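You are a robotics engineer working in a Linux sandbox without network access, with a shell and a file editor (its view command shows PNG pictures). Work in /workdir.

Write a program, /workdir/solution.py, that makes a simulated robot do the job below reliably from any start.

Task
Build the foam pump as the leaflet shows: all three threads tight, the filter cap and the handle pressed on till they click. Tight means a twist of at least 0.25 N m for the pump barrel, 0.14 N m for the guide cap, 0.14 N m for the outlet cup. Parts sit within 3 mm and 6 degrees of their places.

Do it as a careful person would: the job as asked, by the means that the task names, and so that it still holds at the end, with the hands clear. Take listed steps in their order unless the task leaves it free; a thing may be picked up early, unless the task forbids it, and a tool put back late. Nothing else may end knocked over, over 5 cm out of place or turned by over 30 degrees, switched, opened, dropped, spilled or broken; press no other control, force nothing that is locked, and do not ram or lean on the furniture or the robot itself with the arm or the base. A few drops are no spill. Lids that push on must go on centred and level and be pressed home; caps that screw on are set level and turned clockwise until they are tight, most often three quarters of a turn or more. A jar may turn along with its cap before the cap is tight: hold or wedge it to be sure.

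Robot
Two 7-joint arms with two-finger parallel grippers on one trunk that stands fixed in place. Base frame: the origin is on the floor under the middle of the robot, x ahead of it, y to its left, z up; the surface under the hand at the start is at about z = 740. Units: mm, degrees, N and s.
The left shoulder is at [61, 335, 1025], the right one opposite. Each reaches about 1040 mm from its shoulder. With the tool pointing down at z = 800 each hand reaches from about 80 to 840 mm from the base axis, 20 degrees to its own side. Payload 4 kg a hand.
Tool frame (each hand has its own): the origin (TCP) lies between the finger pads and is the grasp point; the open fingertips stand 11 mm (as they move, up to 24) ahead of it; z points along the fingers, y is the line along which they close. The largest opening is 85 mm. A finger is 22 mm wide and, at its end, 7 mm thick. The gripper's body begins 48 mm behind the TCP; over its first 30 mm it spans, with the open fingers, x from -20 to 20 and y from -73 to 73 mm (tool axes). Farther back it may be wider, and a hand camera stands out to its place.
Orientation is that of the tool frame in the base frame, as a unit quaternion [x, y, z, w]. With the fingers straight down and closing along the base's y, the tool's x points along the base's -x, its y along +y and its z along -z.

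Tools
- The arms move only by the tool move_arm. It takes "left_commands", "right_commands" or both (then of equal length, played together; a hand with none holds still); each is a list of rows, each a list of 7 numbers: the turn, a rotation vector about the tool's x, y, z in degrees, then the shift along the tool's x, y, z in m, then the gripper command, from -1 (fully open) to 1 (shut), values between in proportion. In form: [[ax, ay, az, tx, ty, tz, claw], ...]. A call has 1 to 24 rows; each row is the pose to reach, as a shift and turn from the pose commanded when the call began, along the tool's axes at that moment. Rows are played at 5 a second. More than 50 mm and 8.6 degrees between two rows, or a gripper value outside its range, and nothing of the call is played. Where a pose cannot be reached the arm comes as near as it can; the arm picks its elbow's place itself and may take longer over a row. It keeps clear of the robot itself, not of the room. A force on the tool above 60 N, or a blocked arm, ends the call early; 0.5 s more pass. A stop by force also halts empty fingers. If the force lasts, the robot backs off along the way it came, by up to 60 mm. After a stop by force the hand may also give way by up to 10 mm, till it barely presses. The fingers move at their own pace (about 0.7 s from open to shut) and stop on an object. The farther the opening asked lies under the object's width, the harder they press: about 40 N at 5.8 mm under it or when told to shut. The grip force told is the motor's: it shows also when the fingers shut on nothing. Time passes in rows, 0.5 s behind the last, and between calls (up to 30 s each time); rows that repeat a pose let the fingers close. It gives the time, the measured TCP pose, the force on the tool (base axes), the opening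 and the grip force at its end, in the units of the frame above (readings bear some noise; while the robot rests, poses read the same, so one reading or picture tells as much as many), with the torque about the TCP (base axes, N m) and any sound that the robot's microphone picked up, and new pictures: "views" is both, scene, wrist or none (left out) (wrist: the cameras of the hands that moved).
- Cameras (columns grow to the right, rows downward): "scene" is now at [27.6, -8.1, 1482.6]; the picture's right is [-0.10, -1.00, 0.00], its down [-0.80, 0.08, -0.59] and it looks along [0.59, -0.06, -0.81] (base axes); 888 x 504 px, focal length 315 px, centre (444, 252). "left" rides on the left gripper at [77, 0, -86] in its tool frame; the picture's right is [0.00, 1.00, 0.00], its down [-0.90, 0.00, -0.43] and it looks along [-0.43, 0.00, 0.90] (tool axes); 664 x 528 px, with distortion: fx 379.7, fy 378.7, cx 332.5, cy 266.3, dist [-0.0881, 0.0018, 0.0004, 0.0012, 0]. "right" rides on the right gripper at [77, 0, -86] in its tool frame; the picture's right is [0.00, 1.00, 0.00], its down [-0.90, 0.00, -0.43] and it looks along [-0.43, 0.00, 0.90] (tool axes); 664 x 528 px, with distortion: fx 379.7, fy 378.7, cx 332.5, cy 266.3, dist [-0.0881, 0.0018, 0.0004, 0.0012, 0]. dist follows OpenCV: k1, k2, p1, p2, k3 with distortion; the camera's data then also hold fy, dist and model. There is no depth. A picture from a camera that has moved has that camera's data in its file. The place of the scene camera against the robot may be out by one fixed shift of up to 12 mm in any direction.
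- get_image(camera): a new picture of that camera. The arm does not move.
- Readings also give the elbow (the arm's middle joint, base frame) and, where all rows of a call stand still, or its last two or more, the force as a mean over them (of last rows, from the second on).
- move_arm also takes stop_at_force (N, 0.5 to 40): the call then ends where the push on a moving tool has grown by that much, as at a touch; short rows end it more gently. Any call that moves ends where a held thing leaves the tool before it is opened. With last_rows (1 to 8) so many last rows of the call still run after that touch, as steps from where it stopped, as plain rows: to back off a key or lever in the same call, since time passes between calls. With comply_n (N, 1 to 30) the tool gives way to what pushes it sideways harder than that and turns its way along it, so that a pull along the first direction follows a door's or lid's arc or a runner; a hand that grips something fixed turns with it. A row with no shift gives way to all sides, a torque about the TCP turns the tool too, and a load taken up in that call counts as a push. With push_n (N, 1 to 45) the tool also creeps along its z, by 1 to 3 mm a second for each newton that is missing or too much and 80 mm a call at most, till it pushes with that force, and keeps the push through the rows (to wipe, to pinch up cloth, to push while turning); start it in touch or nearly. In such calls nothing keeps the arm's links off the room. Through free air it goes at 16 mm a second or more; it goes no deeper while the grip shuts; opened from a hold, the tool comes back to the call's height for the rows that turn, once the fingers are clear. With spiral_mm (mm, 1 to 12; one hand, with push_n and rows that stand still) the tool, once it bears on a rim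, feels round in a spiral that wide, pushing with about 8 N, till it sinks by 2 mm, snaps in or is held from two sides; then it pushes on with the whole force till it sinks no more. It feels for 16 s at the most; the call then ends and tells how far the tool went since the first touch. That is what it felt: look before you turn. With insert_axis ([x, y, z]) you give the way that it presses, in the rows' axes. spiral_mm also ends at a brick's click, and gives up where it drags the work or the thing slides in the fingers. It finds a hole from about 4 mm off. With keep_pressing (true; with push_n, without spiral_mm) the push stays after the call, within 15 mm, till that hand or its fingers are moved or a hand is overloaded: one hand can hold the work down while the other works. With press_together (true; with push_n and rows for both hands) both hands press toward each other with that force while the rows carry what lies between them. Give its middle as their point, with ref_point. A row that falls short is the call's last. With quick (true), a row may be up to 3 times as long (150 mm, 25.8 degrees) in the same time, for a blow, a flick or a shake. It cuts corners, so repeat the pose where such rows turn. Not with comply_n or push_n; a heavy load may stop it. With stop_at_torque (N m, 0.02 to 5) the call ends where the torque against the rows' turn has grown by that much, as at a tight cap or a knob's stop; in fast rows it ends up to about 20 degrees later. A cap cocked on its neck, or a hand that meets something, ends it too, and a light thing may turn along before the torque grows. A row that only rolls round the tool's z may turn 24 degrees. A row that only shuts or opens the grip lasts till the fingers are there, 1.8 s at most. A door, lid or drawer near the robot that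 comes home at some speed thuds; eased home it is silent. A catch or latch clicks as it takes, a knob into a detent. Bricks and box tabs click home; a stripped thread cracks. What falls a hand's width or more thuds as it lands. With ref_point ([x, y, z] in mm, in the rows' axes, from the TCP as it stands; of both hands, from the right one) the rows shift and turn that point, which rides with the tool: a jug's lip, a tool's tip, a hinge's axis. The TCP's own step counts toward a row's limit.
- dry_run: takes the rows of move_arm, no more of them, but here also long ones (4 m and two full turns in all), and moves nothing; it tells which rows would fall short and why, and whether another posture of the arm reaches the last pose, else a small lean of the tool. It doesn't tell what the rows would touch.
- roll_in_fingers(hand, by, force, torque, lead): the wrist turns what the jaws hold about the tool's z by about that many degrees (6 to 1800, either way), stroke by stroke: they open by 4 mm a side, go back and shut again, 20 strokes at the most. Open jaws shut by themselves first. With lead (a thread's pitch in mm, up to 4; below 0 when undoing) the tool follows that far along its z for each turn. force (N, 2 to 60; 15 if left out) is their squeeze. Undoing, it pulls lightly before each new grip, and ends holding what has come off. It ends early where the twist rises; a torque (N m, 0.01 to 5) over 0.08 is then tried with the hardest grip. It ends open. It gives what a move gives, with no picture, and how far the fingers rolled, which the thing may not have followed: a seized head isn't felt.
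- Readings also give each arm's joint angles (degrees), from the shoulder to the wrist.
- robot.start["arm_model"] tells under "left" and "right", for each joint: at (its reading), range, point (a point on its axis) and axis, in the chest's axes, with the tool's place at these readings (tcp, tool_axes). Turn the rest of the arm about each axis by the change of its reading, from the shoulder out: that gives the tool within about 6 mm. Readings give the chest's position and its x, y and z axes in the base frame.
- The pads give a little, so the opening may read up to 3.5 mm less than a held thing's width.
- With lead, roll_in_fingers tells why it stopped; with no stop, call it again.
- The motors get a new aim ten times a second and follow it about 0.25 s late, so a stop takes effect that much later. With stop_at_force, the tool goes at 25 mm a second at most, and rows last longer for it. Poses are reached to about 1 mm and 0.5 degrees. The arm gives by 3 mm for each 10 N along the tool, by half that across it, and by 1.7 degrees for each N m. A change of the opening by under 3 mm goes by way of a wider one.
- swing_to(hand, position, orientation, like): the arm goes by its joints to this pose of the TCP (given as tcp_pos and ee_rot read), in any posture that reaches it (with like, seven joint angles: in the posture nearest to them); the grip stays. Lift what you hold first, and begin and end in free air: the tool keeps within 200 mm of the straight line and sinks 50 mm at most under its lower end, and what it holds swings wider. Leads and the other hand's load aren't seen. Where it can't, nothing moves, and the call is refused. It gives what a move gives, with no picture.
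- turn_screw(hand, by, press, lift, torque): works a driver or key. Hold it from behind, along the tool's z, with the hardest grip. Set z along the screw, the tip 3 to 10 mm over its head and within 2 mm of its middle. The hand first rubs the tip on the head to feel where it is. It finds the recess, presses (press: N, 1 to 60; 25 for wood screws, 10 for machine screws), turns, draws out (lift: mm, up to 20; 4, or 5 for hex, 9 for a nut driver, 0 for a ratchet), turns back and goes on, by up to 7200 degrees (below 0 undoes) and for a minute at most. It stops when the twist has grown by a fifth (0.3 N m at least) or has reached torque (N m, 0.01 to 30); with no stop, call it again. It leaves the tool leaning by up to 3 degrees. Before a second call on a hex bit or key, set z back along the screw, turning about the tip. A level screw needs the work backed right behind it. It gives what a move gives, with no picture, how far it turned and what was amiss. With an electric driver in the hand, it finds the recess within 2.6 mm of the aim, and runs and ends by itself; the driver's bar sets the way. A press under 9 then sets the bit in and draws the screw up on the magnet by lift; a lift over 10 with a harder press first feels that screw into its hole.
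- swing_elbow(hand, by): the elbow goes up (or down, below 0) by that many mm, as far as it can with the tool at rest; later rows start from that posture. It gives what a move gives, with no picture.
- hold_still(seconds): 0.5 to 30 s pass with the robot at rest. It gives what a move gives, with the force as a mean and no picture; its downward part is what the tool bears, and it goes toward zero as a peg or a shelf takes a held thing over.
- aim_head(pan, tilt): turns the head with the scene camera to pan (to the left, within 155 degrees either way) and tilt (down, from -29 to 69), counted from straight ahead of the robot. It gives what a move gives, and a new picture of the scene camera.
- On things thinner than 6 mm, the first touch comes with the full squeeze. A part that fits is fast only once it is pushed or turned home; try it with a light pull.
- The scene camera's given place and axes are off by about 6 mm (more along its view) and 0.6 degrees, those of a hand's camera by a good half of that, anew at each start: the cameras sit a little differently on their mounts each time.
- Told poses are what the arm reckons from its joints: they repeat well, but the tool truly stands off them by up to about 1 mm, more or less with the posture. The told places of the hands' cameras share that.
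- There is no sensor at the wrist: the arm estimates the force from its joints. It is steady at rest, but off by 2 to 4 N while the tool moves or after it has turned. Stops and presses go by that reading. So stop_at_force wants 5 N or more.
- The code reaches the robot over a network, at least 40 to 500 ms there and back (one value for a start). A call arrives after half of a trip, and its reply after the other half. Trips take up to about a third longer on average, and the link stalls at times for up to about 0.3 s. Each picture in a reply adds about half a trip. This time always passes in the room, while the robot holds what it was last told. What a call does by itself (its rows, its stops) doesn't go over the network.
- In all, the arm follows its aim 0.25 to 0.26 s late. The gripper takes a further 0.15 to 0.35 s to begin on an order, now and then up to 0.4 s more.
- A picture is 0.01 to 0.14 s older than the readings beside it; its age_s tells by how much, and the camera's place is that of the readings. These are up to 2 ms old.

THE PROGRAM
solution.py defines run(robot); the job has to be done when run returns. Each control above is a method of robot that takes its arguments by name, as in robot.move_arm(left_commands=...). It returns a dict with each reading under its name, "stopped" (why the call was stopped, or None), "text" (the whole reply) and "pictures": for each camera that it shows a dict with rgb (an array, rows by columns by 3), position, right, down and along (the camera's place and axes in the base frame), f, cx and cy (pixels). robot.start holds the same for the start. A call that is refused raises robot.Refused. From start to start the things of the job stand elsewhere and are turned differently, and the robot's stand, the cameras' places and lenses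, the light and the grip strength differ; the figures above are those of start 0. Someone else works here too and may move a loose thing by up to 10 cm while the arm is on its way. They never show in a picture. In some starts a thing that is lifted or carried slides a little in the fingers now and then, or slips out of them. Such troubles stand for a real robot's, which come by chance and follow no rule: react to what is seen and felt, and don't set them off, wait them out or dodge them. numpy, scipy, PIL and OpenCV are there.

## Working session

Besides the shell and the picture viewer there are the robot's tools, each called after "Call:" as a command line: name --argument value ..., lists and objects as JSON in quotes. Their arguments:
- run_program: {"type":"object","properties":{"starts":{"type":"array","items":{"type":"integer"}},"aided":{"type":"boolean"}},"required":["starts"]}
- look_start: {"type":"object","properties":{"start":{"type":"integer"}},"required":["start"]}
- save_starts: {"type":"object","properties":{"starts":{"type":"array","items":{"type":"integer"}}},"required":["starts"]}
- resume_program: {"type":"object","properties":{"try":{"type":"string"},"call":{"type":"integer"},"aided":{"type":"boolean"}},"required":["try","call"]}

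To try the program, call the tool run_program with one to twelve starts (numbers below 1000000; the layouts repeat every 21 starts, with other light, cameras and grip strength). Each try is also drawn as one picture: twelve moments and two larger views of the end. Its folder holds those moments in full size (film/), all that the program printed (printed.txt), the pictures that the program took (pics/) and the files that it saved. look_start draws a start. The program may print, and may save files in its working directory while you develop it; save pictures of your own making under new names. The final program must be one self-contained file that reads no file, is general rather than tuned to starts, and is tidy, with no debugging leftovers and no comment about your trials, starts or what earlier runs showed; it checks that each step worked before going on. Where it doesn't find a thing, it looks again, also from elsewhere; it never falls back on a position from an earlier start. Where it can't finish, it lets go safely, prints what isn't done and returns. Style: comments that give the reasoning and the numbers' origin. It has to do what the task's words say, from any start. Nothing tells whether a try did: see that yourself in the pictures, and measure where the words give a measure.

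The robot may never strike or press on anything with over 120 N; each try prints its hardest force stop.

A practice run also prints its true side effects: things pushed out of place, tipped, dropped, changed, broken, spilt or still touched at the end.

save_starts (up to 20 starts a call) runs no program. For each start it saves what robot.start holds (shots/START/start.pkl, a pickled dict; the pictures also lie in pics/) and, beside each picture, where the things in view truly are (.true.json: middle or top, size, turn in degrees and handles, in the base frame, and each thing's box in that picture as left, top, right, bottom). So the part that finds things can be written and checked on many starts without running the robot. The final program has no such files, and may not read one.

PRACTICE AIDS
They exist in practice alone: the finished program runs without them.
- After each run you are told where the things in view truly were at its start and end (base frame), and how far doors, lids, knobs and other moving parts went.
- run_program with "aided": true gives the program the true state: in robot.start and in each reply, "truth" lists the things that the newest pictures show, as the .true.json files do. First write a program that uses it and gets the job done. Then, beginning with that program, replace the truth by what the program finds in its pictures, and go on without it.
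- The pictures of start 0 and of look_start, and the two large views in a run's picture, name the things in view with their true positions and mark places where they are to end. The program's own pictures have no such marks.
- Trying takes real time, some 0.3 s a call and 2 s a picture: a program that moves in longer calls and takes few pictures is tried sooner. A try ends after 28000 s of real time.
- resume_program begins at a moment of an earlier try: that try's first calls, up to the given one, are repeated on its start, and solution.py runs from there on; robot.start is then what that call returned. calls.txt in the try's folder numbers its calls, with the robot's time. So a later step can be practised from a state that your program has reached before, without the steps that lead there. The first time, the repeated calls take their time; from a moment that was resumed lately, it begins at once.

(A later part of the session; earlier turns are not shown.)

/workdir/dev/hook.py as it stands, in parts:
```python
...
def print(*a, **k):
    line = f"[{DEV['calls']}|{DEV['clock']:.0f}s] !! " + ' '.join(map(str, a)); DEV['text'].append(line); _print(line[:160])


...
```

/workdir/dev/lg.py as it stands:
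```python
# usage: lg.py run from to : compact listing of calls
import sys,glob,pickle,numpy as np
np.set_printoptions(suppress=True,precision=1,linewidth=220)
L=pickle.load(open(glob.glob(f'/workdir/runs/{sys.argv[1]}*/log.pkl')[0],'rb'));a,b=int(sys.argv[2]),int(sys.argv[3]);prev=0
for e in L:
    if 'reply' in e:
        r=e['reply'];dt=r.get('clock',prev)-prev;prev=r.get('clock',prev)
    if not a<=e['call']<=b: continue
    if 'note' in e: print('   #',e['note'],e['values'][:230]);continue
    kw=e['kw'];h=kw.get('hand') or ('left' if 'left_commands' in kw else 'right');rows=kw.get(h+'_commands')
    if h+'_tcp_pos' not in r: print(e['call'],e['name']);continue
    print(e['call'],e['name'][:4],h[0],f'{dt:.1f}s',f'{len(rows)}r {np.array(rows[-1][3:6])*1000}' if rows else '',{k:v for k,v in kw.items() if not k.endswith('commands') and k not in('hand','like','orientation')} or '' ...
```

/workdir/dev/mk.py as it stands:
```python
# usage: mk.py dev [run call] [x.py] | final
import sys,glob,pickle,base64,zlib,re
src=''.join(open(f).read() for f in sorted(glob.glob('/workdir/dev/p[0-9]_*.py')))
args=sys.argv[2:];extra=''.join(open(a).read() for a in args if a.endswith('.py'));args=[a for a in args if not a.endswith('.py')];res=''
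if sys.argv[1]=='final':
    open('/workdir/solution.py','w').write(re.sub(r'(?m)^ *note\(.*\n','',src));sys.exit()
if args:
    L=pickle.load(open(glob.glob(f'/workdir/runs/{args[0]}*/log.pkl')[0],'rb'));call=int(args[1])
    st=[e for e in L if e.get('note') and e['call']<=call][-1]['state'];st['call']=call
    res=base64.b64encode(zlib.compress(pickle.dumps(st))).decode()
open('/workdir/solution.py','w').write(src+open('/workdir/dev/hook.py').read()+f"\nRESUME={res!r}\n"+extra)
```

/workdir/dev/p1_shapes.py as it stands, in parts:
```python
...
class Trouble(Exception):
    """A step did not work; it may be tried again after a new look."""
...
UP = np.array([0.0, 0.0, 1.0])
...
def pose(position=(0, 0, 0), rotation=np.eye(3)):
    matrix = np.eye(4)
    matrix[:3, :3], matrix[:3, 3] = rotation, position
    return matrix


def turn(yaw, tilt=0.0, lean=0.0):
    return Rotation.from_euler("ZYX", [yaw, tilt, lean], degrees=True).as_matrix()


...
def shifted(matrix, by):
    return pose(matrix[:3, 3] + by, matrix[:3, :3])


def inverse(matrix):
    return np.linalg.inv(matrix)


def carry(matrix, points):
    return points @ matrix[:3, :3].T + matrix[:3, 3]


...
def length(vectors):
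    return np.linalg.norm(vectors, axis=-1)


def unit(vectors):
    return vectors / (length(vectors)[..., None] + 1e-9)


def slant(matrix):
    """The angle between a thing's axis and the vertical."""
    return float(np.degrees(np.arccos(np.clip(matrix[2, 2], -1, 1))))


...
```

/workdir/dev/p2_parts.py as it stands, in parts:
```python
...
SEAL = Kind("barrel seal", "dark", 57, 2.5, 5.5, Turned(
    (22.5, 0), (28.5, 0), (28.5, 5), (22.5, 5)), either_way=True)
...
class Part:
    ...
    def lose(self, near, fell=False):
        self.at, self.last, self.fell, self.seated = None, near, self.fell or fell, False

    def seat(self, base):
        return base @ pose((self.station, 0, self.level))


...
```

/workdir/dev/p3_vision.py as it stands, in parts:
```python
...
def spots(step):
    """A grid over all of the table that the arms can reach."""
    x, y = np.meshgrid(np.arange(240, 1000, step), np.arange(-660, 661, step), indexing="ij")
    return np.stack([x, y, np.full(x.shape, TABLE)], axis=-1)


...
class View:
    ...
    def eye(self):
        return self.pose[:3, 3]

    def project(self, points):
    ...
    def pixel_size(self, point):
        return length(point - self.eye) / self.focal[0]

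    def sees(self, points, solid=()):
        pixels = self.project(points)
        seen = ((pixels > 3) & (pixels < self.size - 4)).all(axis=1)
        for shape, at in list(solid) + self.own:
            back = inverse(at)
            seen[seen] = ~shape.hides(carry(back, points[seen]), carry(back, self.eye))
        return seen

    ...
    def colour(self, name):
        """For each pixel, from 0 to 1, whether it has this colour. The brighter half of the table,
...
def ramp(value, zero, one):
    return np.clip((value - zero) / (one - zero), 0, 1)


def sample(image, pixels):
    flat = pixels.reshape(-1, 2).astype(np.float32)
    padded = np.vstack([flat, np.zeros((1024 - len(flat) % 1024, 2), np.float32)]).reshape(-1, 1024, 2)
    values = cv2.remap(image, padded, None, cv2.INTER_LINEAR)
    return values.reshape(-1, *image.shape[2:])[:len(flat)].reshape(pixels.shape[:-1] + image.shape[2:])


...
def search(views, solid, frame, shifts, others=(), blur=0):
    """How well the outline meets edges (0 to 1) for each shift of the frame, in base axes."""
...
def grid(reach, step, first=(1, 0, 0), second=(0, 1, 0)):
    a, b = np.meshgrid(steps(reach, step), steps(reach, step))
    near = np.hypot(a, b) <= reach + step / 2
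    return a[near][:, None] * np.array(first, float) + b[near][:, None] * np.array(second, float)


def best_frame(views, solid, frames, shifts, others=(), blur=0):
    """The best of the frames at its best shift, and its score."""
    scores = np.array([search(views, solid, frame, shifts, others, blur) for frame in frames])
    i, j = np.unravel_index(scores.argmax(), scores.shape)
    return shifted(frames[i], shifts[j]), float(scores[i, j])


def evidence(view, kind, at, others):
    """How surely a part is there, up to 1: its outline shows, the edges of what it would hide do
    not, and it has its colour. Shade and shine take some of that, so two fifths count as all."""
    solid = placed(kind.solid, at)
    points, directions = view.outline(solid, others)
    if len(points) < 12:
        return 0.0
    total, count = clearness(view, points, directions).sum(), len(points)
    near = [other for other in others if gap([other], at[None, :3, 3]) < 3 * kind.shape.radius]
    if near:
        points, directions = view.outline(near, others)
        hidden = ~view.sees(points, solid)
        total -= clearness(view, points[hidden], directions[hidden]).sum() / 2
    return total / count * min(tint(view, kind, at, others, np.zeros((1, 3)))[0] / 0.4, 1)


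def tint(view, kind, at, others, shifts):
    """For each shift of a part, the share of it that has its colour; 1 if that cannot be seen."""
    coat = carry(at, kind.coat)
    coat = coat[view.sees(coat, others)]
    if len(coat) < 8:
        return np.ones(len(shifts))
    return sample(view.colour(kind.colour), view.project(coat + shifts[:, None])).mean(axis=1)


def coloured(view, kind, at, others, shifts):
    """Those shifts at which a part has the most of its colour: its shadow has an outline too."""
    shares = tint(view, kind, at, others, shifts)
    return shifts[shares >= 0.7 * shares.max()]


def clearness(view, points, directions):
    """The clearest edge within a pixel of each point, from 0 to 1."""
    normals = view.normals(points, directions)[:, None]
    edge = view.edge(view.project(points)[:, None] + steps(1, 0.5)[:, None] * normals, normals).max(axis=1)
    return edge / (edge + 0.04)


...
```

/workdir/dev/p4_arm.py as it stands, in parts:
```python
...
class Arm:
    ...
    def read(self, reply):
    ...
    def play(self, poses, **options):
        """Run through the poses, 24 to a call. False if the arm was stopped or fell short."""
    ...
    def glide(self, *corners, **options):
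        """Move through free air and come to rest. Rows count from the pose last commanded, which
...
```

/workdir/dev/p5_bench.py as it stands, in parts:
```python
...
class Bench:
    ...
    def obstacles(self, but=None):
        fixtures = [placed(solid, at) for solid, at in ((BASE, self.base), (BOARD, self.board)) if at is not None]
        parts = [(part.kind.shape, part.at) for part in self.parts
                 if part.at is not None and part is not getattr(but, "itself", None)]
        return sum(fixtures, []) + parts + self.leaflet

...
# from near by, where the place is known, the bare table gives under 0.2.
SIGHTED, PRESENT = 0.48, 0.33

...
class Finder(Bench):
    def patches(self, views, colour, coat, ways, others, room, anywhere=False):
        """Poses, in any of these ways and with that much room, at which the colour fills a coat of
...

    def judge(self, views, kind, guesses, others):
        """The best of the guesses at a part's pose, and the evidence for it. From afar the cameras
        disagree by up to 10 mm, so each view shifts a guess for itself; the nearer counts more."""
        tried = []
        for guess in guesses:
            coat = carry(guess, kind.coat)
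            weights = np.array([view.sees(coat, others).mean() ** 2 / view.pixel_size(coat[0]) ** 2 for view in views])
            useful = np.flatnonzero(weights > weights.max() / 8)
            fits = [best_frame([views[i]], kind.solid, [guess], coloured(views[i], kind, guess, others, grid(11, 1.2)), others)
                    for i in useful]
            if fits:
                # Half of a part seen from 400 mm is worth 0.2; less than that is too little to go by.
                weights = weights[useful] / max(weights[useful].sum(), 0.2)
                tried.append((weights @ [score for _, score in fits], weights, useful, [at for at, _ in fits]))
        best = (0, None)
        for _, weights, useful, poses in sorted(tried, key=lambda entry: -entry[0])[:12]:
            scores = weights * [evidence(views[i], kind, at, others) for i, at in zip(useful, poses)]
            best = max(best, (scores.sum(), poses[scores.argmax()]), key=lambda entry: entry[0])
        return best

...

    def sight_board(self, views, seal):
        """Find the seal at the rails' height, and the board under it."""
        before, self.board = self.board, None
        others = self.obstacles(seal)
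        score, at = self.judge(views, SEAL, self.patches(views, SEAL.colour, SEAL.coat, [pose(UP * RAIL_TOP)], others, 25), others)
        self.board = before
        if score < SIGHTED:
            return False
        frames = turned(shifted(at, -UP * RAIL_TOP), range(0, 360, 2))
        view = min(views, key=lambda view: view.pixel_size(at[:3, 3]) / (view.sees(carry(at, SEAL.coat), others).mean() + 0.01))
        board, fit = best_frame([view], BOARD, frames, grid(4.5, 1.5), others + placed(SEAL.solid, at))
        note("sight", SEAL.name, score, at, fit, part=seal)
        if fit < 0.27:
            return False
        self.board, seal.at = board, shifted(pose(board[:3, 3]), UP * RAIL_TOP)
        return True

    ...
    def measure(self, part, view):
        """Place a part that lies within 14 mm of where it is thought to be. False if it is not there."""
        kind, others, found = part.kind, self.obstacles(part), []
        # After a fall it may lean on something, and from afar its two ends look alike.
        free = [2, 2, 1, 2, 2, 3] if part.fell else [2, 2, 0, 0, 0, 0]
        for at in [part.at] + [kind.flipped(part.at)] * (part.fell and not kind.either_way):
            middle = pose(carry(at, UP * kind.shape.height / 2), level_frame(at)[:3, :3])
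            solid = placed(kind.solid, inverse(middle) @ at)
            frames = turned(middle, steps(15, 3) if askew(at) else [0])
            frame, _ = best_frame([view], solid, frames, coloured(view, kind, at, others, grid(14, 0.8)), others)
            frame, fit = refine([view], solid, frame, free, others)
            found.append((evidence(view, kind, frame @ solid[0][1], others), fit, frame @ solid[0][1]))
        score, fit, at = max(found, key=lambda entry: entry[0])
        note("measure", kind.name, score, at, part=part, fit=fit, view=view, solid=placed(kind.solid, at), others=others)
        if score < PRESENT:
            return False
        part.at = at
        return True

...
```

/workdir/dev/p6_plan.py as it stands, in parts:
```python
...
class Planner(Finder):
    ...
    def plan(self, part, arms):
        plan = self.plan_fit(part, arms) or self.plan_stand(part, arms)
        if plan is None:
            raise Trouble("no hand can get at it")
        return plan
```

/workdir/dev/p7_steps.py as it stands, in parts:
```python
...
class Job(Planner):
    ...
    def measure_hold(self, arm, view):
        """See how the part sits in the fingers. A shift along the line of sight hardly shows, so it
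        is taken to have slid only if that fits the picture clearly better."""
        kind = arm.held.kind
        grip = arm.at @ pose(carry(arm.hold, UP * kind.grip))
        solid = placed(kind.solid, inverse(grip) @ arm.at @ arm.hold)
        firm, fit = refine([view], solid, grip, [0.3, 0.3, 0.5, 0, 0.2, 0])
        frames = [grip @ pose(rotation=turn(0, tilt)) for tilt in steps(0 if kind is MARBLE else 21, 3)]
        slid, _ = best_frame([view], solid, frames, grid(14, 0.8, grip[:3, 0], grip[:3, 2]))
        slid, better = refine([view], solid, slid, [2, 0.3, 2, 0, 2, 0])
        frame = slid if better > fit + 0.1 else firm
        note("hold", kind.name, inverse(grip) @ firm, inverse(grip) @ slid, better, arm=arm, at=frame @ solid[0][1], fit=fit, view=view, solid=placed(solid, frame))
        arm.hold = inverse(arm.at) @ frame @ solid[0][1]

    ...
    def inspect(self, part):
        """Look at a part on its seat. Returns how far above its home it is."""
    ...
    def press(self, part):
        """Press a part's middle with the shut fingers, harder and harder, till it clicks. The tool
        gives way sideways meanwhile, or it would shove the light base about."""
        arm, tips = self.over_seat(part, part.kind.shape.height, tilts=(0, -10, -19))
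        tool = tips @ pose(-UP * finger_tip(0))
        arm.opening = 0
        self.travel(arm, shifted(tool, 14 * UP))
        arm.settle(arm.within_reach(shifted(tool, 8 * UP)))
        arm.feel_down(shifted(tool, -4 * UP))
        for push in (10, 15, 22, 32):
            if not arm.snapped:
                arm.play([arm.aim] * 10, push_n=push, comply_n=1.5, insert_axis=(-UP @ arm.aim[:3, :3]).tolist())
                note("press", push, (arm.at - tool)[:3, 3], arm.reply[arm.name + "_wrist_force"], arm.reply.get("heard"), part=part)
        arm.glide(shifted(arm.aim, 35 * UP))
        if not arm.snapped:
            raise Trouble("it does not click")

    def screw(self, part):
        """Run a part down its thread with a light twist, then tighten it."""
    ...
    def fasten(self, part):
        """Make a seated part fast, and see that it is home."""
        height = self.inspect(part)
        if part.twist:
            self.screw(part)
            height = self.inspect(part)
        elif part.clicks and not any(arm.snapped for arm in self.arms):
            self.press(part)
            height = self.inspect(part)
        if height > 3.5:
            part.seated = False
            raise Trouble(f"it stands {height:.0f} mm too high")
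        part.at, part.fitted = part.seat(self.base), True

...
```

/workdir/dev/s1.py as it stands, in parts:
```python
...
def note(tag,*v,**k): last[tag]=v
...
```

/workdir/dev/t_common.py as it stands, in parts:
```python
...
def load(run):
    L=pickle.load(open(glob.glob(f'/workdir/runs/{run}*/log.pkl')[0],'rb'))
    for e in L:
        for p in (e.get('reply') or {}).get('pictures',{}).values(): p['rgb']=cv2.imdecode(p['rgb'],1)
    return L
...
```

```bash
cd /workdir/runs; cut -c1-175 018_start14/notes.txt | grep -v "step\|plan " | head -120
```

```text
[7|13s] calibrate left 0.97
[12|23s] calibrate right 0.97
[13|23s] leaflet 0.75 [879.  42. 740.]y7
[13|23s] sight base 0.72 [651.5  -0.4 740. ]y-90
[15|38s] base [655.   -0.5 740.3]y-90 fit=0.74
[15|38s] sight guide cap 0.81 [ 513.8 -176.7  740.3]y0 ERR [-1.2 -0.7  0.3] z740 t0 y-174
[15|38s] sight barrel seal 0.83 [489.4 323.7 758.3]y0 0.67 ERR [-1.6 -0.3  0.8] z758 t0 y-82
[15|38s] sight pump barrel 0.80 [782.9 114.6 740.3]y0 ERR [-4.1 -1.4  0.8] z740 t0 y-108
[15|38s] sight pump handle 0.84 [ 660.9 -412.8  740.3]y0 ERR [-1.1  1.2  0.8] z740 t0 y-82
[15|38s] sight filter cap 0.75 [ 690.9 -309.1  740.3]y0 ERR [-1.1 -1.1  0.3] z740 t0 y-168
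[15|38s] sight outlet cup 0.71 [ 664.6 -180.9  740.3]y0 ERR [-1.4  0.1  0.8] z740 t0 y43
[15|38s] sight rubber buffer 0.82 [ 766.1 -208.3  740.3]y0 ERR [-1.9 -0.3  0.5] z740 t0 y28
[15|38s] sight valve cage 0.77 [499.2 -45.4 740.3]y0 ERR [-1.8 -0.4 -0.1] z740 t0 y33
[15|38s] sight valve cage 0.71 [684.  210.6 740.3]y0 ERR [-4.  -0.4 -0.1] z740 t0 y-69
[15|38s] sight marble 0.81 [684.4 430.6 740.3]y0 ERR [-1.6 -0.4  0.3] z740 t0 y12
[15|38s] sight marble 0.80 [486.8   1.4 740.3]y0 ERR [-6.2  0.4  0.3] z740 t0 y-114
[15|38s] sight piston 0.74 [599.  190.3 740.3]y0 ERR [-3.   0.3 -0.2] z740 t0 y30
[15|38s] sight air filter 0.77 [ 442.6 -216.3  740.3]y0 ERR [-0.4 -0.3  0.3] z740 t0 y-110
[18|66s] measure marble 0.83 [685.7 431.4 740.3]y0 fit=0.72 ERR [-0.3  0.4  0.3] z740 t0 y12
[21|72s] grip marble 16.10 32.10 [-0.9  1.1 -0.1]
[24|80s] hold marble [-0.3 -0.2  0.6]y0 [-2.7  0.   3.7]y0 0.82 fit=0.66 ERR [ 1.7  1.6 -3.6] z799 t0 y12
[24|80s] base [654.8  -0.2 740.3]y-90 fit=0.74
[26|84s] insert marble 4.38 [-0.1  0.1  4.1] [-0.6 -1.6  0.2] None ERR [ 2.7  1.9 -2.9] z783 t0 y12
[30|91s] base [655.1  -0.4 740.3]y-90 fit=0.71
[30|91s] inspect marble 0.82 [-0.7 -0.   1.9] fit=0.95 ERR [-0.6 -0.4  1.9] z773 t15 y-2
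[33|102s] measure marble 0.81 [492.6   0.6 740.3]y0 fit=0.84 ERR [-0.4 -0.4  0.3] z740 t0 y-114
[36|108s] grip marble 16.10 28.40 [-0.4  1.   0.1]
[38|114s] hold marble [-0.3  0.3  0.3]y0 [-3.6 -0.1  4.8]y-0 0.84 fit=0.58 ERR [ 2.7 -1.8 -3.9] z799 t1 y-114
[38|114s] base [655.   -0.1 740.3]y-90 fit=0.68
[40|118s] insert marble 3.20 [ 0.2 -0.3  2.7] [ 1.1  0.3 -0.3] None ERR [ 3.2 -2.4 -4.3] z784 t1 y-114
[44|124s] base [654.9  -0.4 740.3]y-90 fit=0.71
[44|124s] inspect marble 0.83 [-0.7  0.4  1.9] fit=0.91 ERR [-0.8 -0.   1.9] z774 t24 y-104
[46|129s] measure valve cage 0.15 [499.9 -45.2 740.3]y0 fit=0.81 ERR [-1.1 -0.2 -0.1] z740 t0 y33
[46|129s] !! valve cage: it is not where it was
[48|133s] sight valve cage 0.82 [499.6 -45.4 740.3]y0 ERR [-1.4 -0.4 -0.1] z740 t0 y33
[50|139s] measure valve cage 0.86 [500.4 -44.8 740.3]y0 fit=0.88 ERR [-0.6  0.2 -0.1] z740 t0 y33
[56|148s] grip valve cage 23.30 39.20 [-0.3  0.5 -0.8]
[58|153s] hold valve cage [-0.1 -0.1 -0.1]y-0 [-0.8 -0.1  0.6]/3@-0 0.73 fit=0.66 ERR [0.3 0.5 0.6] z806 t0 y33
[58|153s] base [654.8  -0.2 740.3]y-90 fit=0.75
[61|160s] insert valve cage 0.30 [ 0.1 -0.2  0.5] [-1.3  0.9  1. ] None ERR [-0.2  0.7  0.1] z778 t0 y33
[65|166s] base [654.9   0.  740.3]y-90 fit=0.78
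[65|166s] inspect valve cage 0.74 [-0.5  0.4  2. ] fit=0.84 ERR [-0.6  1.4  1.6] z778 t0 y33
[68|177s] measure valve cage 0.79 [687.1 210.8 740.3]y0 fit=0.79 ERR [-0.9 -0.2 -0.1] z740 t0 y-69
[73|186s] grip valve cage 23.50 39.10 [ 0.2 -2.   1.2]
[75|192s] hold valve cage [-0.3  0.1  0.6]y-0 [-2.  -0.   2.3]/2@0 0.79 fit=0.49 ERR [ 1.2  0.6 -2. ] z807 t0 y-83
[75|192s] base [655.    0.1 740.3]y-90 fit=0.62
[77|198s] insert valve cage 1.04 [ 0.6 -0.1  1.5] [0.5 0.8 0.4] None ERR [ 1.6  0.1 -1.8] z782 t2 y-99
[81|204s] base [654.9  -0.4 740.3]y-90 fit=0.64
[81|204s] inspect valve cage 0.66 [-0.5  0.6  0.9] fit=0.74 ERR [-0.6  0.1  0.5] z779 t0 y-97
[84|215s] measure air filter 0.66 [ 442.4 -215.7  740.3]y0 fit=0.55 ERR [-0.6  0.3  0.3] z740 t0 y-110
[88|223s] grip air filter 29.50 39.10 [-0.4  0.   0.3]
[91|231s] hold air filter [-0.8  0.   1.4]y-0 [-1.5 -0.   2.4]/1@180 0.75 fit=0.71 ERR [ 1.2 -0.2 -0.5] z785 t1 y-109
[91|231s] base [655.1  -0.4 740.3]y-90 fit=0.64
[93|236s] insert air filter 4.86 [-0.  -0.   4.5] [-1.4  0.6 -0.2] None ERR [ 0.9 -0.4 -0.5] z762 t1 y-109
[97|242s] base [655.1  -0.5 740.3]y-90 fit=0.69
[97|242s] inspect air filter 0.60 [-0.5  0.4 -1.6] fit=0.59 ERR [ 0.5 -0.  -1.6] z757 t0 y-109
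[100|252s] measure barrel seal 0.77 [491.  323.9 758.3]y0 fit=0.57 ERR [ 0.  -0.1  0.8] z758 t0 y-82
[104|259s] grip barrel seal 56.90 39.30 [-0.2  1.8  0. ]
[107|268s] hold barrel seal [-0.3 -0.  -0. ]/1@-180 [-0.9  0.1  0.9]/2@-180 0.54 fit=0.52 ERR [0.2 0.2 0.5] z812 t1 y-82
[107|268s] base [654.8  -0.  740.3]y-90 fit=0.60
[110|276s] insert barrel seal 3.84 [-0.4  0.4  3.4] [ 2.7 -0.2 -0.5] None ERR [ 0.4  0.2 -0.1] z769 t1 y-82
[114|282s] base [654.8   0.  740.3]y-90 fit=0.62
[114|282s] inspect barrel seal 0.84 [-0.7 -0.1 -0.6] fit=0.66 ERR [ 0.  -0.  -1.1] z767 t0 y-82
[117|293s] measure filter cap 0.04 [ 688.4 -294.9  740.3]y0 fit=0.05 ERR [-21.6 -33.9   0.3] z740 t0 y-166
[117|293s] !! filter cap: it is not where it was
[119|297s] sight filter cap 0.74 [ 709.7 -261.1  740.3]y0 ERR [-0.3 -0.1  0.3] z740 t0 y-166
[121|301s] measure filter cap 0.75 [ 709.9 -261.8  740.3]y0 fit=0.85 ERR [-0.1 -0.8  0.3] z740 t0 y-166
[125|309s] grip filter cap 44.90 39.30 [ 0.1  0.3 -0.8]
[128|317s] hold filter cap [-0.3 -0.   0.2]y0 [-0.3 -0.   0.2]y-0 0.84 fit=0.84 ERR [ 0.6  0.1 -0.2] z796 t1 y-122
[128|317s] base [654.9  -0.3 740.3]y-90 fit=0.49
[130|324s] insert filter cap 0 [0.8 0.4 1.3] [-0.7 -2.3  1.9] None ERR [0.7 0.3 0.3] z758 t0 y-121
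[131] heard snap
[134|330s] base [655.   -0.5 740.3]y-90 fit=0.56
[134|330s] inspect filter cap 0.58 [0.2 0.6 1.8] fit=0.75 ERR [0.1 0.1 0.8] z758 t0 y-121
[136|335s] measure outlet cup 0.73 [ 665.7 -181.4  740.3]y0 fit=0.58 ERR [-0.3 -0.4  0.8] z740 t0 y43
[141|344s] grip outlet cup 41.50 33.40 [ 1.6 -1.1  0.5]
[143|348s] hold outlet cup [-0.1  0.2 -0.3]y-0 [-0.1  0.2 -0.3]y-0 0.53 fit=0.53 ERR [-0.4  0.2  0.9] z813 t0 y43
[143|348s] base [654.7  -0.5 740.3]y-90 fit=0.54
[145|355s] insert outlet cup 0 [0.2 0.5 6.8] [-0.3  0.4 -0.8] None ERR [0.1 0.1 0.3] z779 t0 y43
[149|361s] base [654.6  -0.4 740.3]y-90 fit=0.56
[149|361s] inspect outlet cup 0.65 [-0.2  0.2  7.5] fit=0.56 ERR [-0.4 -0.3  1. ] z779 t0 y43
[152|435s] roll outlet cup 1200 0.10 1020.00 False [ 0.8  0.1 -4.2] ERR [-0.1 -0.4  5.5] z773 t0 y104
[156|464s] roll outlet cup 1200 0.10 41.00 True [ 0.3  0.5 -3. ] ERR [-0.1 -0.4  5.5] z773 t0 y59
[158|478s] roll outlet cup 18 0.28 1.00 True [ 0.   0.1 -2.8] ERR [-0.1 -0.4  5.5] z773 t0 y44
[164|495s] base [654.1  -0.1 740.3]y-90 fit=0.58
[164|495s] inspect outlet cup 0.61 [0.  0.2 1.2] fit=0.58 ERR [-0.7  0.1  0.7] z773 t0 y44
[167|508s] measure pump barrel 0.76 [786.  116.  740.3]y0 fit=0.62 ERR [-1.   0.   0.8] z740 t0 y-108
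[170|514s] grip pump barrel 50.40 32.90 [-2.8  0.4  0.7]
[172|519s] hold pump barrel [-0.4  0.   0.5]y0 [-0.5  0.   2.2]y0 0.66 fit=0.63 ERR [-0.7 -0.2  0.3] z812 t0 y-107
[172|519s] base [654.3  -0.1 740.3]y-90 fit=0.53
[177|530s] insert pump barrel 0 [0.3 0.4 5.6] [1.5 1.7 2.7] None ERR [-0.5  0.4  0.1] z778 t0 y-108
[181|536s] base [654.1  -0.2 740.3]y-90 fit=0.63
[181|536s] inspect pump barrel 0.65 [0.  0.  4.9] fit=0.66 ERR [-0.9 -0.2 -0.6] z778 t0 y-108
[187|620s] roll pump barrel 1200 0.10 1020.00 False [ 0.5 -0.1 -4.4] ERR [ 0.1 -0.2  4.4] z772 t0 y-46
[188|646s] roll pump barrel 1200 0.10 42.00 True [ 0.3 -0.2 -3.4] ERR [-0.9 -0.2  5.4] z772 t0 y-107
[189|659s] roll pump barrel 18 0.39 1.00 True [ 0.4  0.  -2.7] ERR [-0.9 -0.2  5.4] z772 t0 y-119
[195|677s] base [654.2  -0.  740.3]y-90 fit=0.61
[195|677s] inspect pump barrel 0.62 [ 0.1 -0.1 -2.6] fit=0.62 ERR [-0.6 -0.1 -2.1] z772 t0 y-119
[198|688s] measure piston 0.73 [601.4 189.9 740.3]y0 fit=0.70 ERR [-0.6 -0.1 -0.2] z740 t0 y30
[201|694s] grip piston 12.00 28.50 [ 2.1  2.  -1.1]
[203|700s] hold piston [-0.7 -0.   0.1]y-0 [-5.5 -0.   3.4]/3@0 0.77 fit=0.67 ERR [-0.5 -0.3  0.6] z892 t0 y30
[203|700s] base [653.   -0.9 740.3]y-90 fit=0.62
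[206|712s] insert piston 0 [ 0.6  0.3 -0. ] [1.5 0.8 3.9] None ERR [-0.4  0.4  0.5] z797 t0 y29
[210|720s] base [654.   -0.6 740.3]y-90 fit=0.63
[210|720s] inspect piston 0.25 [-0.2  0.2 -0.9] fit=0.85 ERR [-0.3 -0.4 -0.4] z797 t0 y29
[210|720s] !! piston: it does not sit in its seat
[213|731s] sight piston 0.41 [597.  -19.4 761.8]/90@-6 ERR [  5.1 -26.4 -97.2] z797 t0 y29
[215|740s] sight piston 0.43 [597.5 -21.4 763.2]/98@-6 ERR [   5.1  -28.4 -104.3] z797 t0 y29
[218|757s] sight piston 0.50 [629.3 638.3 763.2]/98@90 ERR [ -24.7  700.2 -104.3] z797 t0 y29
[218|757s] !! piston: no hand can get at it
[218|757s] !! piston: no hand can get at it
[218|757s] !! piston: no hand can get at it
[218|757s] !! piston: no hand can get at it
[218|757s] !! piston: no hand can get at it
[218|757s] !! piston: no hand can get at it
[218|757s] !! piston: no hand can get at it
[218|757s] !! piston: no hand can get at it
[218|757s] !! piston: no hand can get at it
[218|757s] !! piston: no hand can get at it
[218|757s] !! piston: no hand can get at it
```

View /workdir/runs/018_start14/tiles0.png

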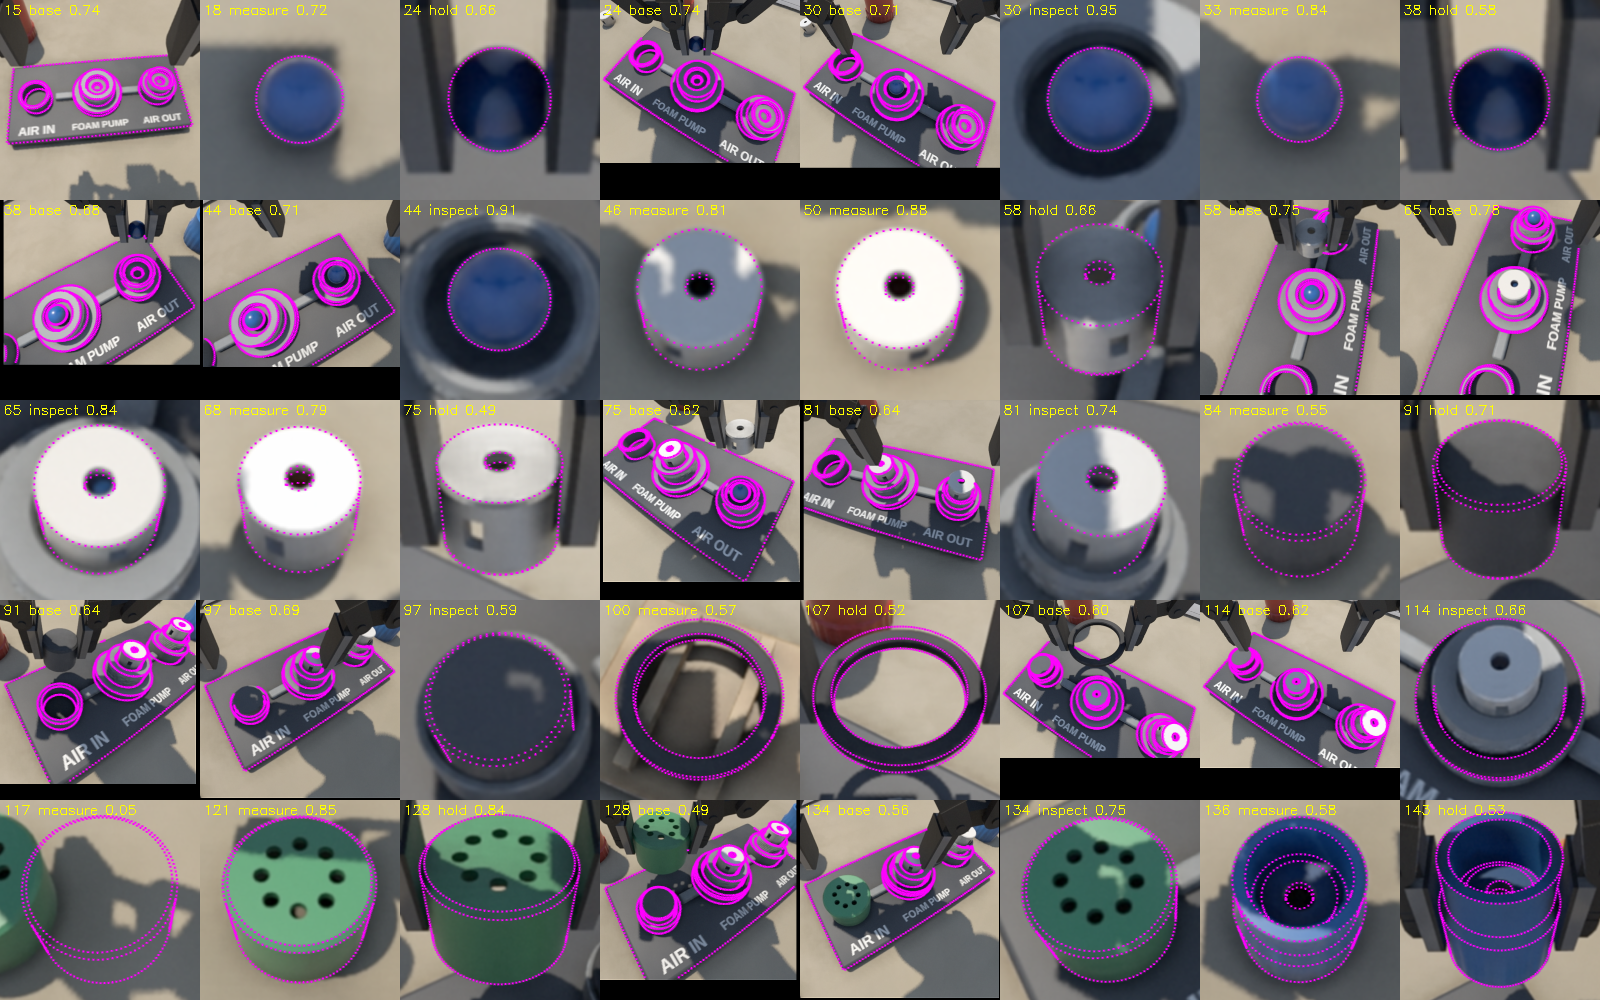

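```bash
cd /workdir/runs; cut -c1-165 018_start6/notes.txt | grep  "hold\|press\|heard\|inspect\|!!\|roll\|neigh" | head -60
```

```text
[23|72s] hold marble [-0.3  0.3  0.1]y0 [-4.5  0.   5.3]y0 0.87 fit=0.50 ERR [ 3.7  2.1 -5.6] z799 t2 y13
[29|82s] inspect marble 0.81 [-0.5  0.   0.9] fit=0.82 ERR [-0.3 -0.3  0.6] z775 t85 y-25
[42|107s] hold marble [-0.4  0.2 -0.5]y-0 [-3.7 -0.1  4.4]y-0 0.79 fit=0.71 ERR [-0.9  0.6  0.7] z799 t1 y175
[48|116s] inspect marble 0.81 [-0.5  0.2  1.4] fit=0.88 ERR [-0.6  0.1  1. ] z773 t39 y175
[56|137s] hold valve cage [0.1 0.  0.4]y0 [-8.   0.1  9.8]/5@180 0.53 fit=0.57 ERR [-0.4 -0.1 -0.2] z806 t0 y38
[62|148s] inspect valve cage 0.65 [-0.4 -0.6  1.2] fit=0.76 ERR [ 0.1 -1.   0.5] z778 t0 y38
[70|167s] hold valve cage [-0.5 -0.   0.6]y0 [-1.4 -0.1  1.9]/1@-0 0.72 fit=0.66 ERR [ 0.1 -0.5 -0.1] z808 t0 y-135
[78|180s] inspect valve cage 0.64 [-0.5 -0.3 -0.2] fit=0.68 ERR [-0.1 -0.7 -0.9] z779 t0 y-135
[86|202s] hold air filter [-0.6 -0.1  0.6]y-0 [-0.9 -0.1  0.9]y-0 0.70 fit=0.71 ERR [ 0.5 -0.2 -0.8] z787 t0 y-109
[93|213s] inspect air filter 0.62 [-0.5  0.3 -1.2] fit=0.57 ERR [ 0.3  0.  -1.6] z757 t0 y-108
[101|234s] hold barrel seal [-0.1 -0.1  0.5]y0 [-0.9 -0.1  1. ]/3@-180 0.53 fit=0.45 ERR [-0.1 -0.7 -1.4] z811 t1 y-85
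[108|247s] inspect barrel seal 0.75 [ 0.  -0.5  0.1] fit=0.54 ERR [ 0.1 -0.7 -0.7] z767 t0 y-86
[117|268s] hold filter cap [-0.2 -0.   0.4]y0 [-0.2 -0.   0.4]y-0 0.88 fit=0.88 ERR [-0.5  0.4 -0. ] z797 t0 y77
[120] heard snap
[123|280s] inspect filter cap 0.53 [0.2 0.4 1.8] fit=0.77 ERR [0.2 0.  0.5] z758 t0 y78
[130|298s] hold outlet cup [ 0.1  0.1 -0.6]y-0 [ 0.   0.1 -0.6]y0 0.59 fit=0.59 ERR [-0.3  0.3  0. ] z813 t0 y-101
[136|310s] inspect outlet cup 0.60 [-0.4  0.3  7.8] fit=0.59 ERR [-0.3  0.1  1. ] z779 t0 y-101
[141|384s] roll outlet cup 1200 0.10 1030.00 False [ 0.5 -0.1 -3.8] ERR [ 0.1 -0.1  5.2] z773 t0 y-51
[142|408s] roll outlet cup 1200 0.10 31.00 True [ 0.5  0.1 -3.6] ERR [ 0.1 -0.1  5.2] z773 t0 y-83
[143|421s] roll outlet cup 18 0.28 1.00 True [ 1.   0.2 -3.5] ERR [ 0.1 -0.1  5.2] z773 t0 y-99
[149|437s] inspect outlet cup 0.60 [-0.2  0.2  1.6] fit=0.58 ERR [-0.3 -0.1  0.7] z773 t0 y-99
[158|458s] hold pump barrel [ 0.4 -0.  -0.2]/1@180 [ 0.2 -0.   1.8]/1@180 0.60 fit=0.58 ERR [ 0.3  0.1 -0.5] z811 t0 y-60
[165|471s] inspect pump barrel 0.59 [-0.1  0.1  2.9] fit=0.63 ERR [ 0.2 -0.4 -2.9] z778 t0 y-60
[172|555s] roll pump barrel 1200 0.10 1030.00 False [ 0.   0.2 -5.9] ERR [ 0.4 -0.5  2.1] z772 t0 y-10
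[173|580s] roll pump barrel 1200 0.10 41.00 True [-0.9 -0.3 -5.4] ERR [ 0.4 -0.5  3.1] z772 t0 y-62
[175|586s] roll pump barrel 18 0.39 18.00 False [ 0.   0.3 -5.4] ERR [ 0.4 -0.5  3.1] z772 t0 y-66
[176|599s] roll pump barrel 18 0.39 1.00 True [-0.8  0.2 -5.2] ERR [ 0.4 -0.5  3.1] z772 t0 y-67
[182|616s] inspect pump barrel 0.63 [-0.2 -0.1 -2.2] fit=0.71 ERR [-0.3  0.2 -2. ] z772 t0 y-67
[193|639s] hold piston [-0.3 -0.1  0.8]y0 [-4.5 -0.   5.4]/2@0 0.75 fit=0.65 ERR [ 1.1  0.2 -0.9] z890 t0 y-120
[201|658s] inspect piston 0.34 [-0.6  0.3 -1.3] fit=0.78 ERR [ 0.1  0.  -1.2] z797 t0 y-120
[208|674s] hold guide cap [-0.6 -0.1  0.4]y0 [-0.8 -0.1  0.8]y0 0.49 fit=0.49 ERR [ 0.1 -0.4 -1.1] z937 t0 y122
[215|690s] inspect guide cap 0.62 [-0.2  0.1  5.7] fit=0.55 ERR [-0.1 -0.2 -0.6] z871 t0 y122
[220|769s] roll guide cap 1200 0.10 1030.00 False [ 0.2  0.2 -4.8] ERR [ 0.1 -0.3  5.4] z865 t0 y170
[221|792s] roll guide cap 1200 0.10 31.00 True [ 0.4  0.3 -5.1] ERR [ 0.1 -0.3  5.4] z865 t0 y137
[222|806s] roll guide cap 18 0.28 2.00 True [ 0.5  0.2 -5. ] ERR [ 0.1 -0.3  5.4] z865 t0 y121
[228|820s] inspect guide cap 0.63 [-0.2 -0.1 -0. ] fit=0.64 ERR [-0.5  0.1 -0.4] z865 t0 y121
[236|837s] hold rubber buffer [-0.2 -0.1 -0.9]y0 [-0.2 -0.1 -0.8]/1@-180 0.75 fit=0.69 ERR [-0.1  0.4 -0.2] z937 t1 y14
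[243|850s] inspect rubber buffer 0.60 [-0.4  0.3  1.8] fit=0.73 ERR [-0.7  0.3  1. ] z887 t0 y14
[245|854s] !! pump handle: it is not where it was
[254|874s] hold pump handle [-0.5 -0.   0.9]y0 [-0.4 -0.   0.8]/1@0 0.63 fit=0.63 ERR [ 0.4 -0.2 -1.1] z936 t1 y7
[258] heard snap
[261|885s] inspect pump handle 0.66 [ 0.4 -0.2  0.3] fit=0.67 ERR [ 0.2 -0.1  0. ] z908 t0 y8
[262|890s] !! The pump is built.
```

```bash
cd /workdir/dev; cat > d3.py <<'EOF'
import pickle,glob,sys,numpy as np
name=sys.argv[1]
for run in sys.argv[2:]:
    L=pickle.load(open(glob.glob(f'/workdir/runs/{run}*/log.pkl')[0],'rb'));last=None;out=[]
    for e in L:
        r=e.get('reply')
        if not r: continue
        for t in r.get('truth') or []:
            if t['name']==name:
                k=(t['foot_top_z'],t['tilt'])
                if (k!=last or r.get('heard')) and t['foot_top_z'][0]<(765 if 'cap' in name else 920) and t['foot_top_z'][0]>(750 if 'cap' in name else 900): out.append(f"{e['call']}:{t['foot_top_z']}t{t['tilt']} {r.get('heard') or ''} {[k for k in e['kw'] if 'comm' not in k]} F{max(r['left_wrist_force'][2],r['right_wrist_force'][2])}")
                last=k
    print(run,out)
EOF
python3 d3.py 'filter cap' 012 013 014 018_start6 018_start14; python3 d3.py 'pump handle' 014 018_start6; python3 lg.py 018_start14 128 132
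```

```text
012 ['0:[758.0, 788.0]t0  [] F6.1', '123:[758.0, 789.0]t0  [] F1.7', "128:[757.0, 787.0]t0 snap ['push_n'] F14.4", "131:[759.0, 791.0]t2 pop ['push_n'] F15.3", '132:[758.0, 788.0]t0  [] F0.0', "135:[758.0, 789.0]t0  ['stop_at_force'] F1.0", "136:[757.0, 787.0]t0 snap ['push_n'] F15.9"]
013 ['0:[758.0, 788.0]t0  [] F6.1', "129:[757.0, 787.0]t0 snap ['push_n', 'comply_n'] F12.7"]
014 ['0:[758.0, 788.0]t0  [] F6.1', "129:[757.0, 787.0]t0 snap ['push_n', 'comply_n'] F12.2", "260:[757.0, 787.0]t0 snap ['stop_at_force'] F1.0"]
018_start6 ["119:[758.0, 788.0]t0  ['stop_at_force'] F3.6", '120:[758.0, 788.0]t0 snap [] F0.2', '258:[758.0, 788.0]t0 snap [] F1.1']
018_start14 ["130:[758.0, 788.0]t0  ['stop_at_force'] F1.9", '131:[758.0, 788.0]t0 snap [] F0.2']
014 ["260:[908.0, 935.0]t0 snap ['stop_at_force'] F1.0", "269:[907.0, 935.0]t0  ['push_n', 'comply_n', 'insert_axis'] F20.2", '272:[907.0, 935.0]t1  [] F4.5', '273:[908.0, 935.0]t0  [] F0.4']
018_start6 ["257:[908.0, 936.0]t1  ['stop_at_force'] F2.5", '258:[908.0, 935.0]t0 snap [] F1.1']
128 move r 1.0s 1r [-0.  0. -0.] {'views': 'wrist'} [686.7, 56.3, 827.5] w 44.9 g 39.1 F [-0.7, -1.0, -2.2]  
   # hold filter cap [-0.3 -0.   0.2]y0 [-0.3 -0.   0.2]y-0 0.84 fit=0.84 ERR [ 0.6  0.1 -0.2] z796 t1 y-122
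   # base [654.9  -0.3 740.3]y-90 fit=0.49
129 move r 3.1s 7r [41.7  2.8  2.3]  [652.8, 78.5, 817.9] w 44.9 g 39.0 F [-1.5, -2.5, 0.0]  
130 move r 3.6s 14r [ 5.6  0.2 31.3] {'stop_at_force': 7} [653.8, 79.3, 789.0] w 44.9 g 38.9 F [-0.7, -2.3, 1.9]  
   # insert filter cap 0 [0.8 0.4 1.3] [-0.7 -2.3  1.9] None ERR [0.7 0.3 0.3] z758 t0 y-121
131 move r 1.8s 1r [-0. -0.  0.]  [653.7, 79.2, 789.0] w 56.9 g 0.0 F [0.1, -1.3, -2.6]  snap
132 move r 1.3s 2r [ -6.   -0.  -33.6]  [653.4, 78.8, 820.6] w 56.9 g 0.0 F [-1.3, 2.0, -2.0]  
```

```bash
cd /workdir/dev; python3 - <<'EOF'
s=open('p3_vision.py').read()
s=s.replace('''    """How surely a part is there, up to 1: its outline shows, the edges of what it would hide do
    not, and it has its colour. Shade and shine take some of that, so two fifths count as all."""''','''    """How surely a part is there, up to 1: its outline shows, and the edges of what it would hide do not."""''')
a=s.index("    return total / count * min(tint");b=s.index('def clearness')
s=s[:a]+'''    return total / count


def tint(view, kind, at, others, shifts=np.zeros((1, 3))):
    """For each shift of a part, how far it has its colour; 1 if that cannot be seen. Shade and
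    shine take some of the colour, so two fifths count as all."""
    coat = carry(at, kind.coat)
    coat = coat[view.sees(coat, others)]
    if len(coat) < 8:
        return np.ones(len(shifts))
    return ramp(sample(view.colour(kind.colour), view.project(coat + shifts[:, None])).mean(axis=1), 0, 0.4)


'''+s[b:]
s=s.replace('''def best_frame(views, solid, frames, shifts, others=(), blur=0):
    """The best of the frames at its best shift, and its score."""
    scores = np.array([search(views, solid, frame, shifts, others, blur) for frame in frames])''','''def best_frame(views, solid, frames, shifts, others=(), blur=0, favour=1.0):
    """The best of the frames at its best shift, and its score. favour weighs the shifts."""
    scores = np.array([search(views, solid, frame, shifts, others, blur) for frame in frames]) * favour''')
s=s.replace("np.arange(240, 1000, step), np.arange(-660, 661, step)","np.arange(260, 1000, step), np.arange(-600, 601, step)")
open('p3_vision.py','w').write(s)

s=open('p5_bench.py').read()
a=s.index('    def judge(');b=s.index('    def sight_board(')
s=s[:a]+'''    def judge(self, views, kind, guesses, others, hue=1.0):
        """The best of the guesses at a part's pose, and the evidence for it; hue is the share that
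        depends on its colour. From afar the cameras disagree by up to 10 mm, so each view shifts a
        guess for itself, and the nearer counts more."""
        shifts, tried = grid(11, 1.2), []
        for guess in guesses:
            skin = carry(guess, kind.shape.skin(8))
            weights = np.array([view.sees(skin, others).mean() / view.pixel_size(skin[0]) ** 2 for view in views])
            useful = np.flatnonzero(weights > weights.max() / 8)
            fits = [best_frame([view], kind.solid, [guess], shifts, others, favour=1 - hue + hue * tint(view, kind, guess, others, shifts))
                    for view in (views[i] for i in useful)]
            if fits:
                # A quarter of a part seen from 400 mm weighs 0.2; less than that is too little to go by.
                weights = weights[useful] / max(weights[useful].sum(), 0.2)
                tried.append((weights @ [score for _, score in fits], weights, useful, [at for at, _ in fits]))
        best = (0, None)
        for _, weights, useful, poses in sorted(tried, key=lambda entry: -entry[0])[:12]:
            scores = weights * [evidence(views[i], kind, at, others) * (1 - hue + hue * tint(views[i], kind, at, others)[0])
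                                for i, at in zip(useful, poses)]
            best = max(best, (scores.sum(), poses[scores.argmax()]), key=lambda entry: entry[0])
        return best

    def sight(self, views, part):
        """Place a part at the best of the patches of its colour, if it shows there. One that fell
        may lie in any way, or sit in its seat or askew on it."""
        if part.kind is SEAL and not part.fell and self.sight_board(views, part):
            return True
        kind, others = part.kind, self.obstacles(part)
        ways = kind.ways() if part.fell else [pose()]
        guesses = self.patches(views, kind.colour, kind.coat, ways, others, min(kind.width / 2, 12) - 3, part.fell)
        found = [self.judge(views, kind, guesses[:120], others)]
        if part.fell:
            leans = [turn(yaw, tilt) for tilt in (10, 22) for yaw in range(0, 360, 45)] + [np.eye(3)]
            guesses = [part.seat(self.base) @ pose(UP * lift, lean)
                       for lift in np.linspace(part.slack, part.rise + 4, 4) for lean in leans]
            found.append(self.judge(views, kind, guesses, others, hue=0.2))
        score, at = max(found, key=lambda entry: entry[0])
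        note("sight", kind.name, score, at, [entry[0] * 100 for entry in found], part=part)
        part.at = at if score > SIGHTED else None
        return part.at is not None

'''+s[b:]
s=s.replace("""            frame, _ = best_frame([view], solid, frames, coloured(view, kind, at, others, grid(14, 0.8)), others)
""","""            # Its shadow has an outline too, so its colour counts, but little: the hand may shade it.
            frame, _ = best_frame([view], solid, frames, shifts, others, favour=0.8 + 0.2 * tint(view, kind, at, others, shifts))
""").replace("kind, others, found = part.kind, self.obstacles(part), []","kind, others, shifts, found = part.kind, self.obstacles(part), grid(14, 0.8), []")
s=s.replace("SIGHTED, PRESENT = 0.48, 0.33","SIGHTED, PRESENT = 0.5, 0.38")
open('p5_bench.py','w').write(s)

s=open('p7_steps.py').read()
s=s.replace('''        frame = slid if better > fit + 0.1 else firm
''','''        off, ray = inverse(grip) @ slid, unit(carry(inverse(grip), view.eye))
        moved = length(np.cross(off[:3, 3], ray)) > 1.5 or slant(off) > 5
        frame = slid if moved and better > fit + 0.1 else firm
''')
s=s.replace('''        for push in (10, 15, 22, 32):
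            if not arm.snapped:
                arm.play([arm.aim] * 10, push_n=push, comply_n=1.5, insert_axis=(-UP @ arm.aim[:3, :3]).tolist())
                note("press", push, (arm.at - tool)[:3, 3], arm.reply[arm.name + "_wrist_force"], arm.reply.get("heard"), part=part)
        arm.glide(shifted(arm.aim, 35 * UP))
        if not arm.snapped:
''','''        arm.snapped = any(each.snapped for each in self.arms)
        for push in (14, 20, 30):
            arm.play([arm.aim] * 10, push_n=push, comply_n=1.5, insert_axis=(-UP @ arm.aim[:3, :3]).tolist())
            note("press", push, (arm.at - tool)[:3, 3], arm.reply[arm.name + "_wrist_force"], arm.reply.get("heard"), part=part)
            if arm.snapped:
                break
        arm.glide(shifted(arm.aim, 35 * UP))
        if not arm.snapped:
''')
s=s.replace('''        if part.twist:
            self.screw(part)
            height = self.inspect(part)
        elif part.clicks and not any(arm.snapped for arm in self.arms):
            self.press(part)
            height = self.inspect(part)
''','''        if part.twist or part.clicks:
            (self.screw if part.twist else self.press)(part)
            height = self.inspect(part)
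''')
open('p7_steps.py','w').write(s)
s=open('p6_plan.py').read()
s=s.replace('''        if plan is None:
            raise Trouble("no hand can get at it")''','''        if plan is None:
            part.lose(part.at[:3, 3], fell=True)
            raise Trouble("no hand can get at it where it seems to be")''')
open('p6_plan.py','w').write(s)
EOF
(python3 s1.py 0 2 > /tmp/a.txt 2>&1 & python3 s1.py 1 2 > /tmp/b.txt 2>&1; wait); sort -n /tmp/a.txt /tmp/b.txt | grep "FALSE\|miss\|BASE\|BOARD\|Err" | cut -c1-170; python3 mk.py dev; (for i in 1 2 3 4; do sleep 200; top -b -n1 | head -12 | tail -6; done > /tmp/top.txt 2>&1 &)
```

```text
0 10s b0.75 n11 min0.62 bd0.69; FALSE piston 0.55 [709. 294. 740.] e11 vis0.1
1 11s b0.75 n12 min0.68 bd0.68; FALSE marble 0.72 [730. 159. 740.] e266 vis1.0
2 11s b0.72 n12 min0.72 bd0.64; miss valve cage 0.50 e348
4 8s b0.79 n9 min0.67 bd0.69; FALSE piston 0.53 [ 650. -254.  740.] e581 vis0.0
7 10s b0.73 n12 min0.52 bd0.66; FALSE marble 0.77 [663. 362. 740.] e265 vis1.0
13 10s b0.78 n11 min0.66 bd0.69; FALSE marble 0.53 [465.  54. 740.] e999 vis0.0
16 9s b0.77 n11 min0.68 bd0.67; FALSE marble 0.87 [811. 378. 740.] e131 vis1.0
23 10s b0.73 n11 min0.70 bd0.61; FALSE valve cage 0.65 [ 450. -521.  740.] e554 vis0.1
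24 10s b0.77 n10 min0.70 bd0.69; FALSE pump barrel 0.65 [864. 211. 740.] e20 vis0.4; FALSE marble 0.89 [434. 143. 740.] e81 vis1.0
31 11s b0.65 n12 min0.62 bd0.66; miss valve cage 0.42 e13
32 9s b0.70 n11 min0.71 bd0.68; FALSE marble 0.52 [ 531. -420.  740.] e757 vis0.0
34 11s b0.78 n10 min0.67 bd0.64; FALSE marble 0.51 [464.  58. 740.] e416 vis0.0; FALSE air filter 0.56 [777.  64. 740.] e24 vis1.0
39 10s b0.81 n12 min0.62 bd0.66; FALSE air filter 0.56 [305.  27. 740.] e326 vis0.4
```

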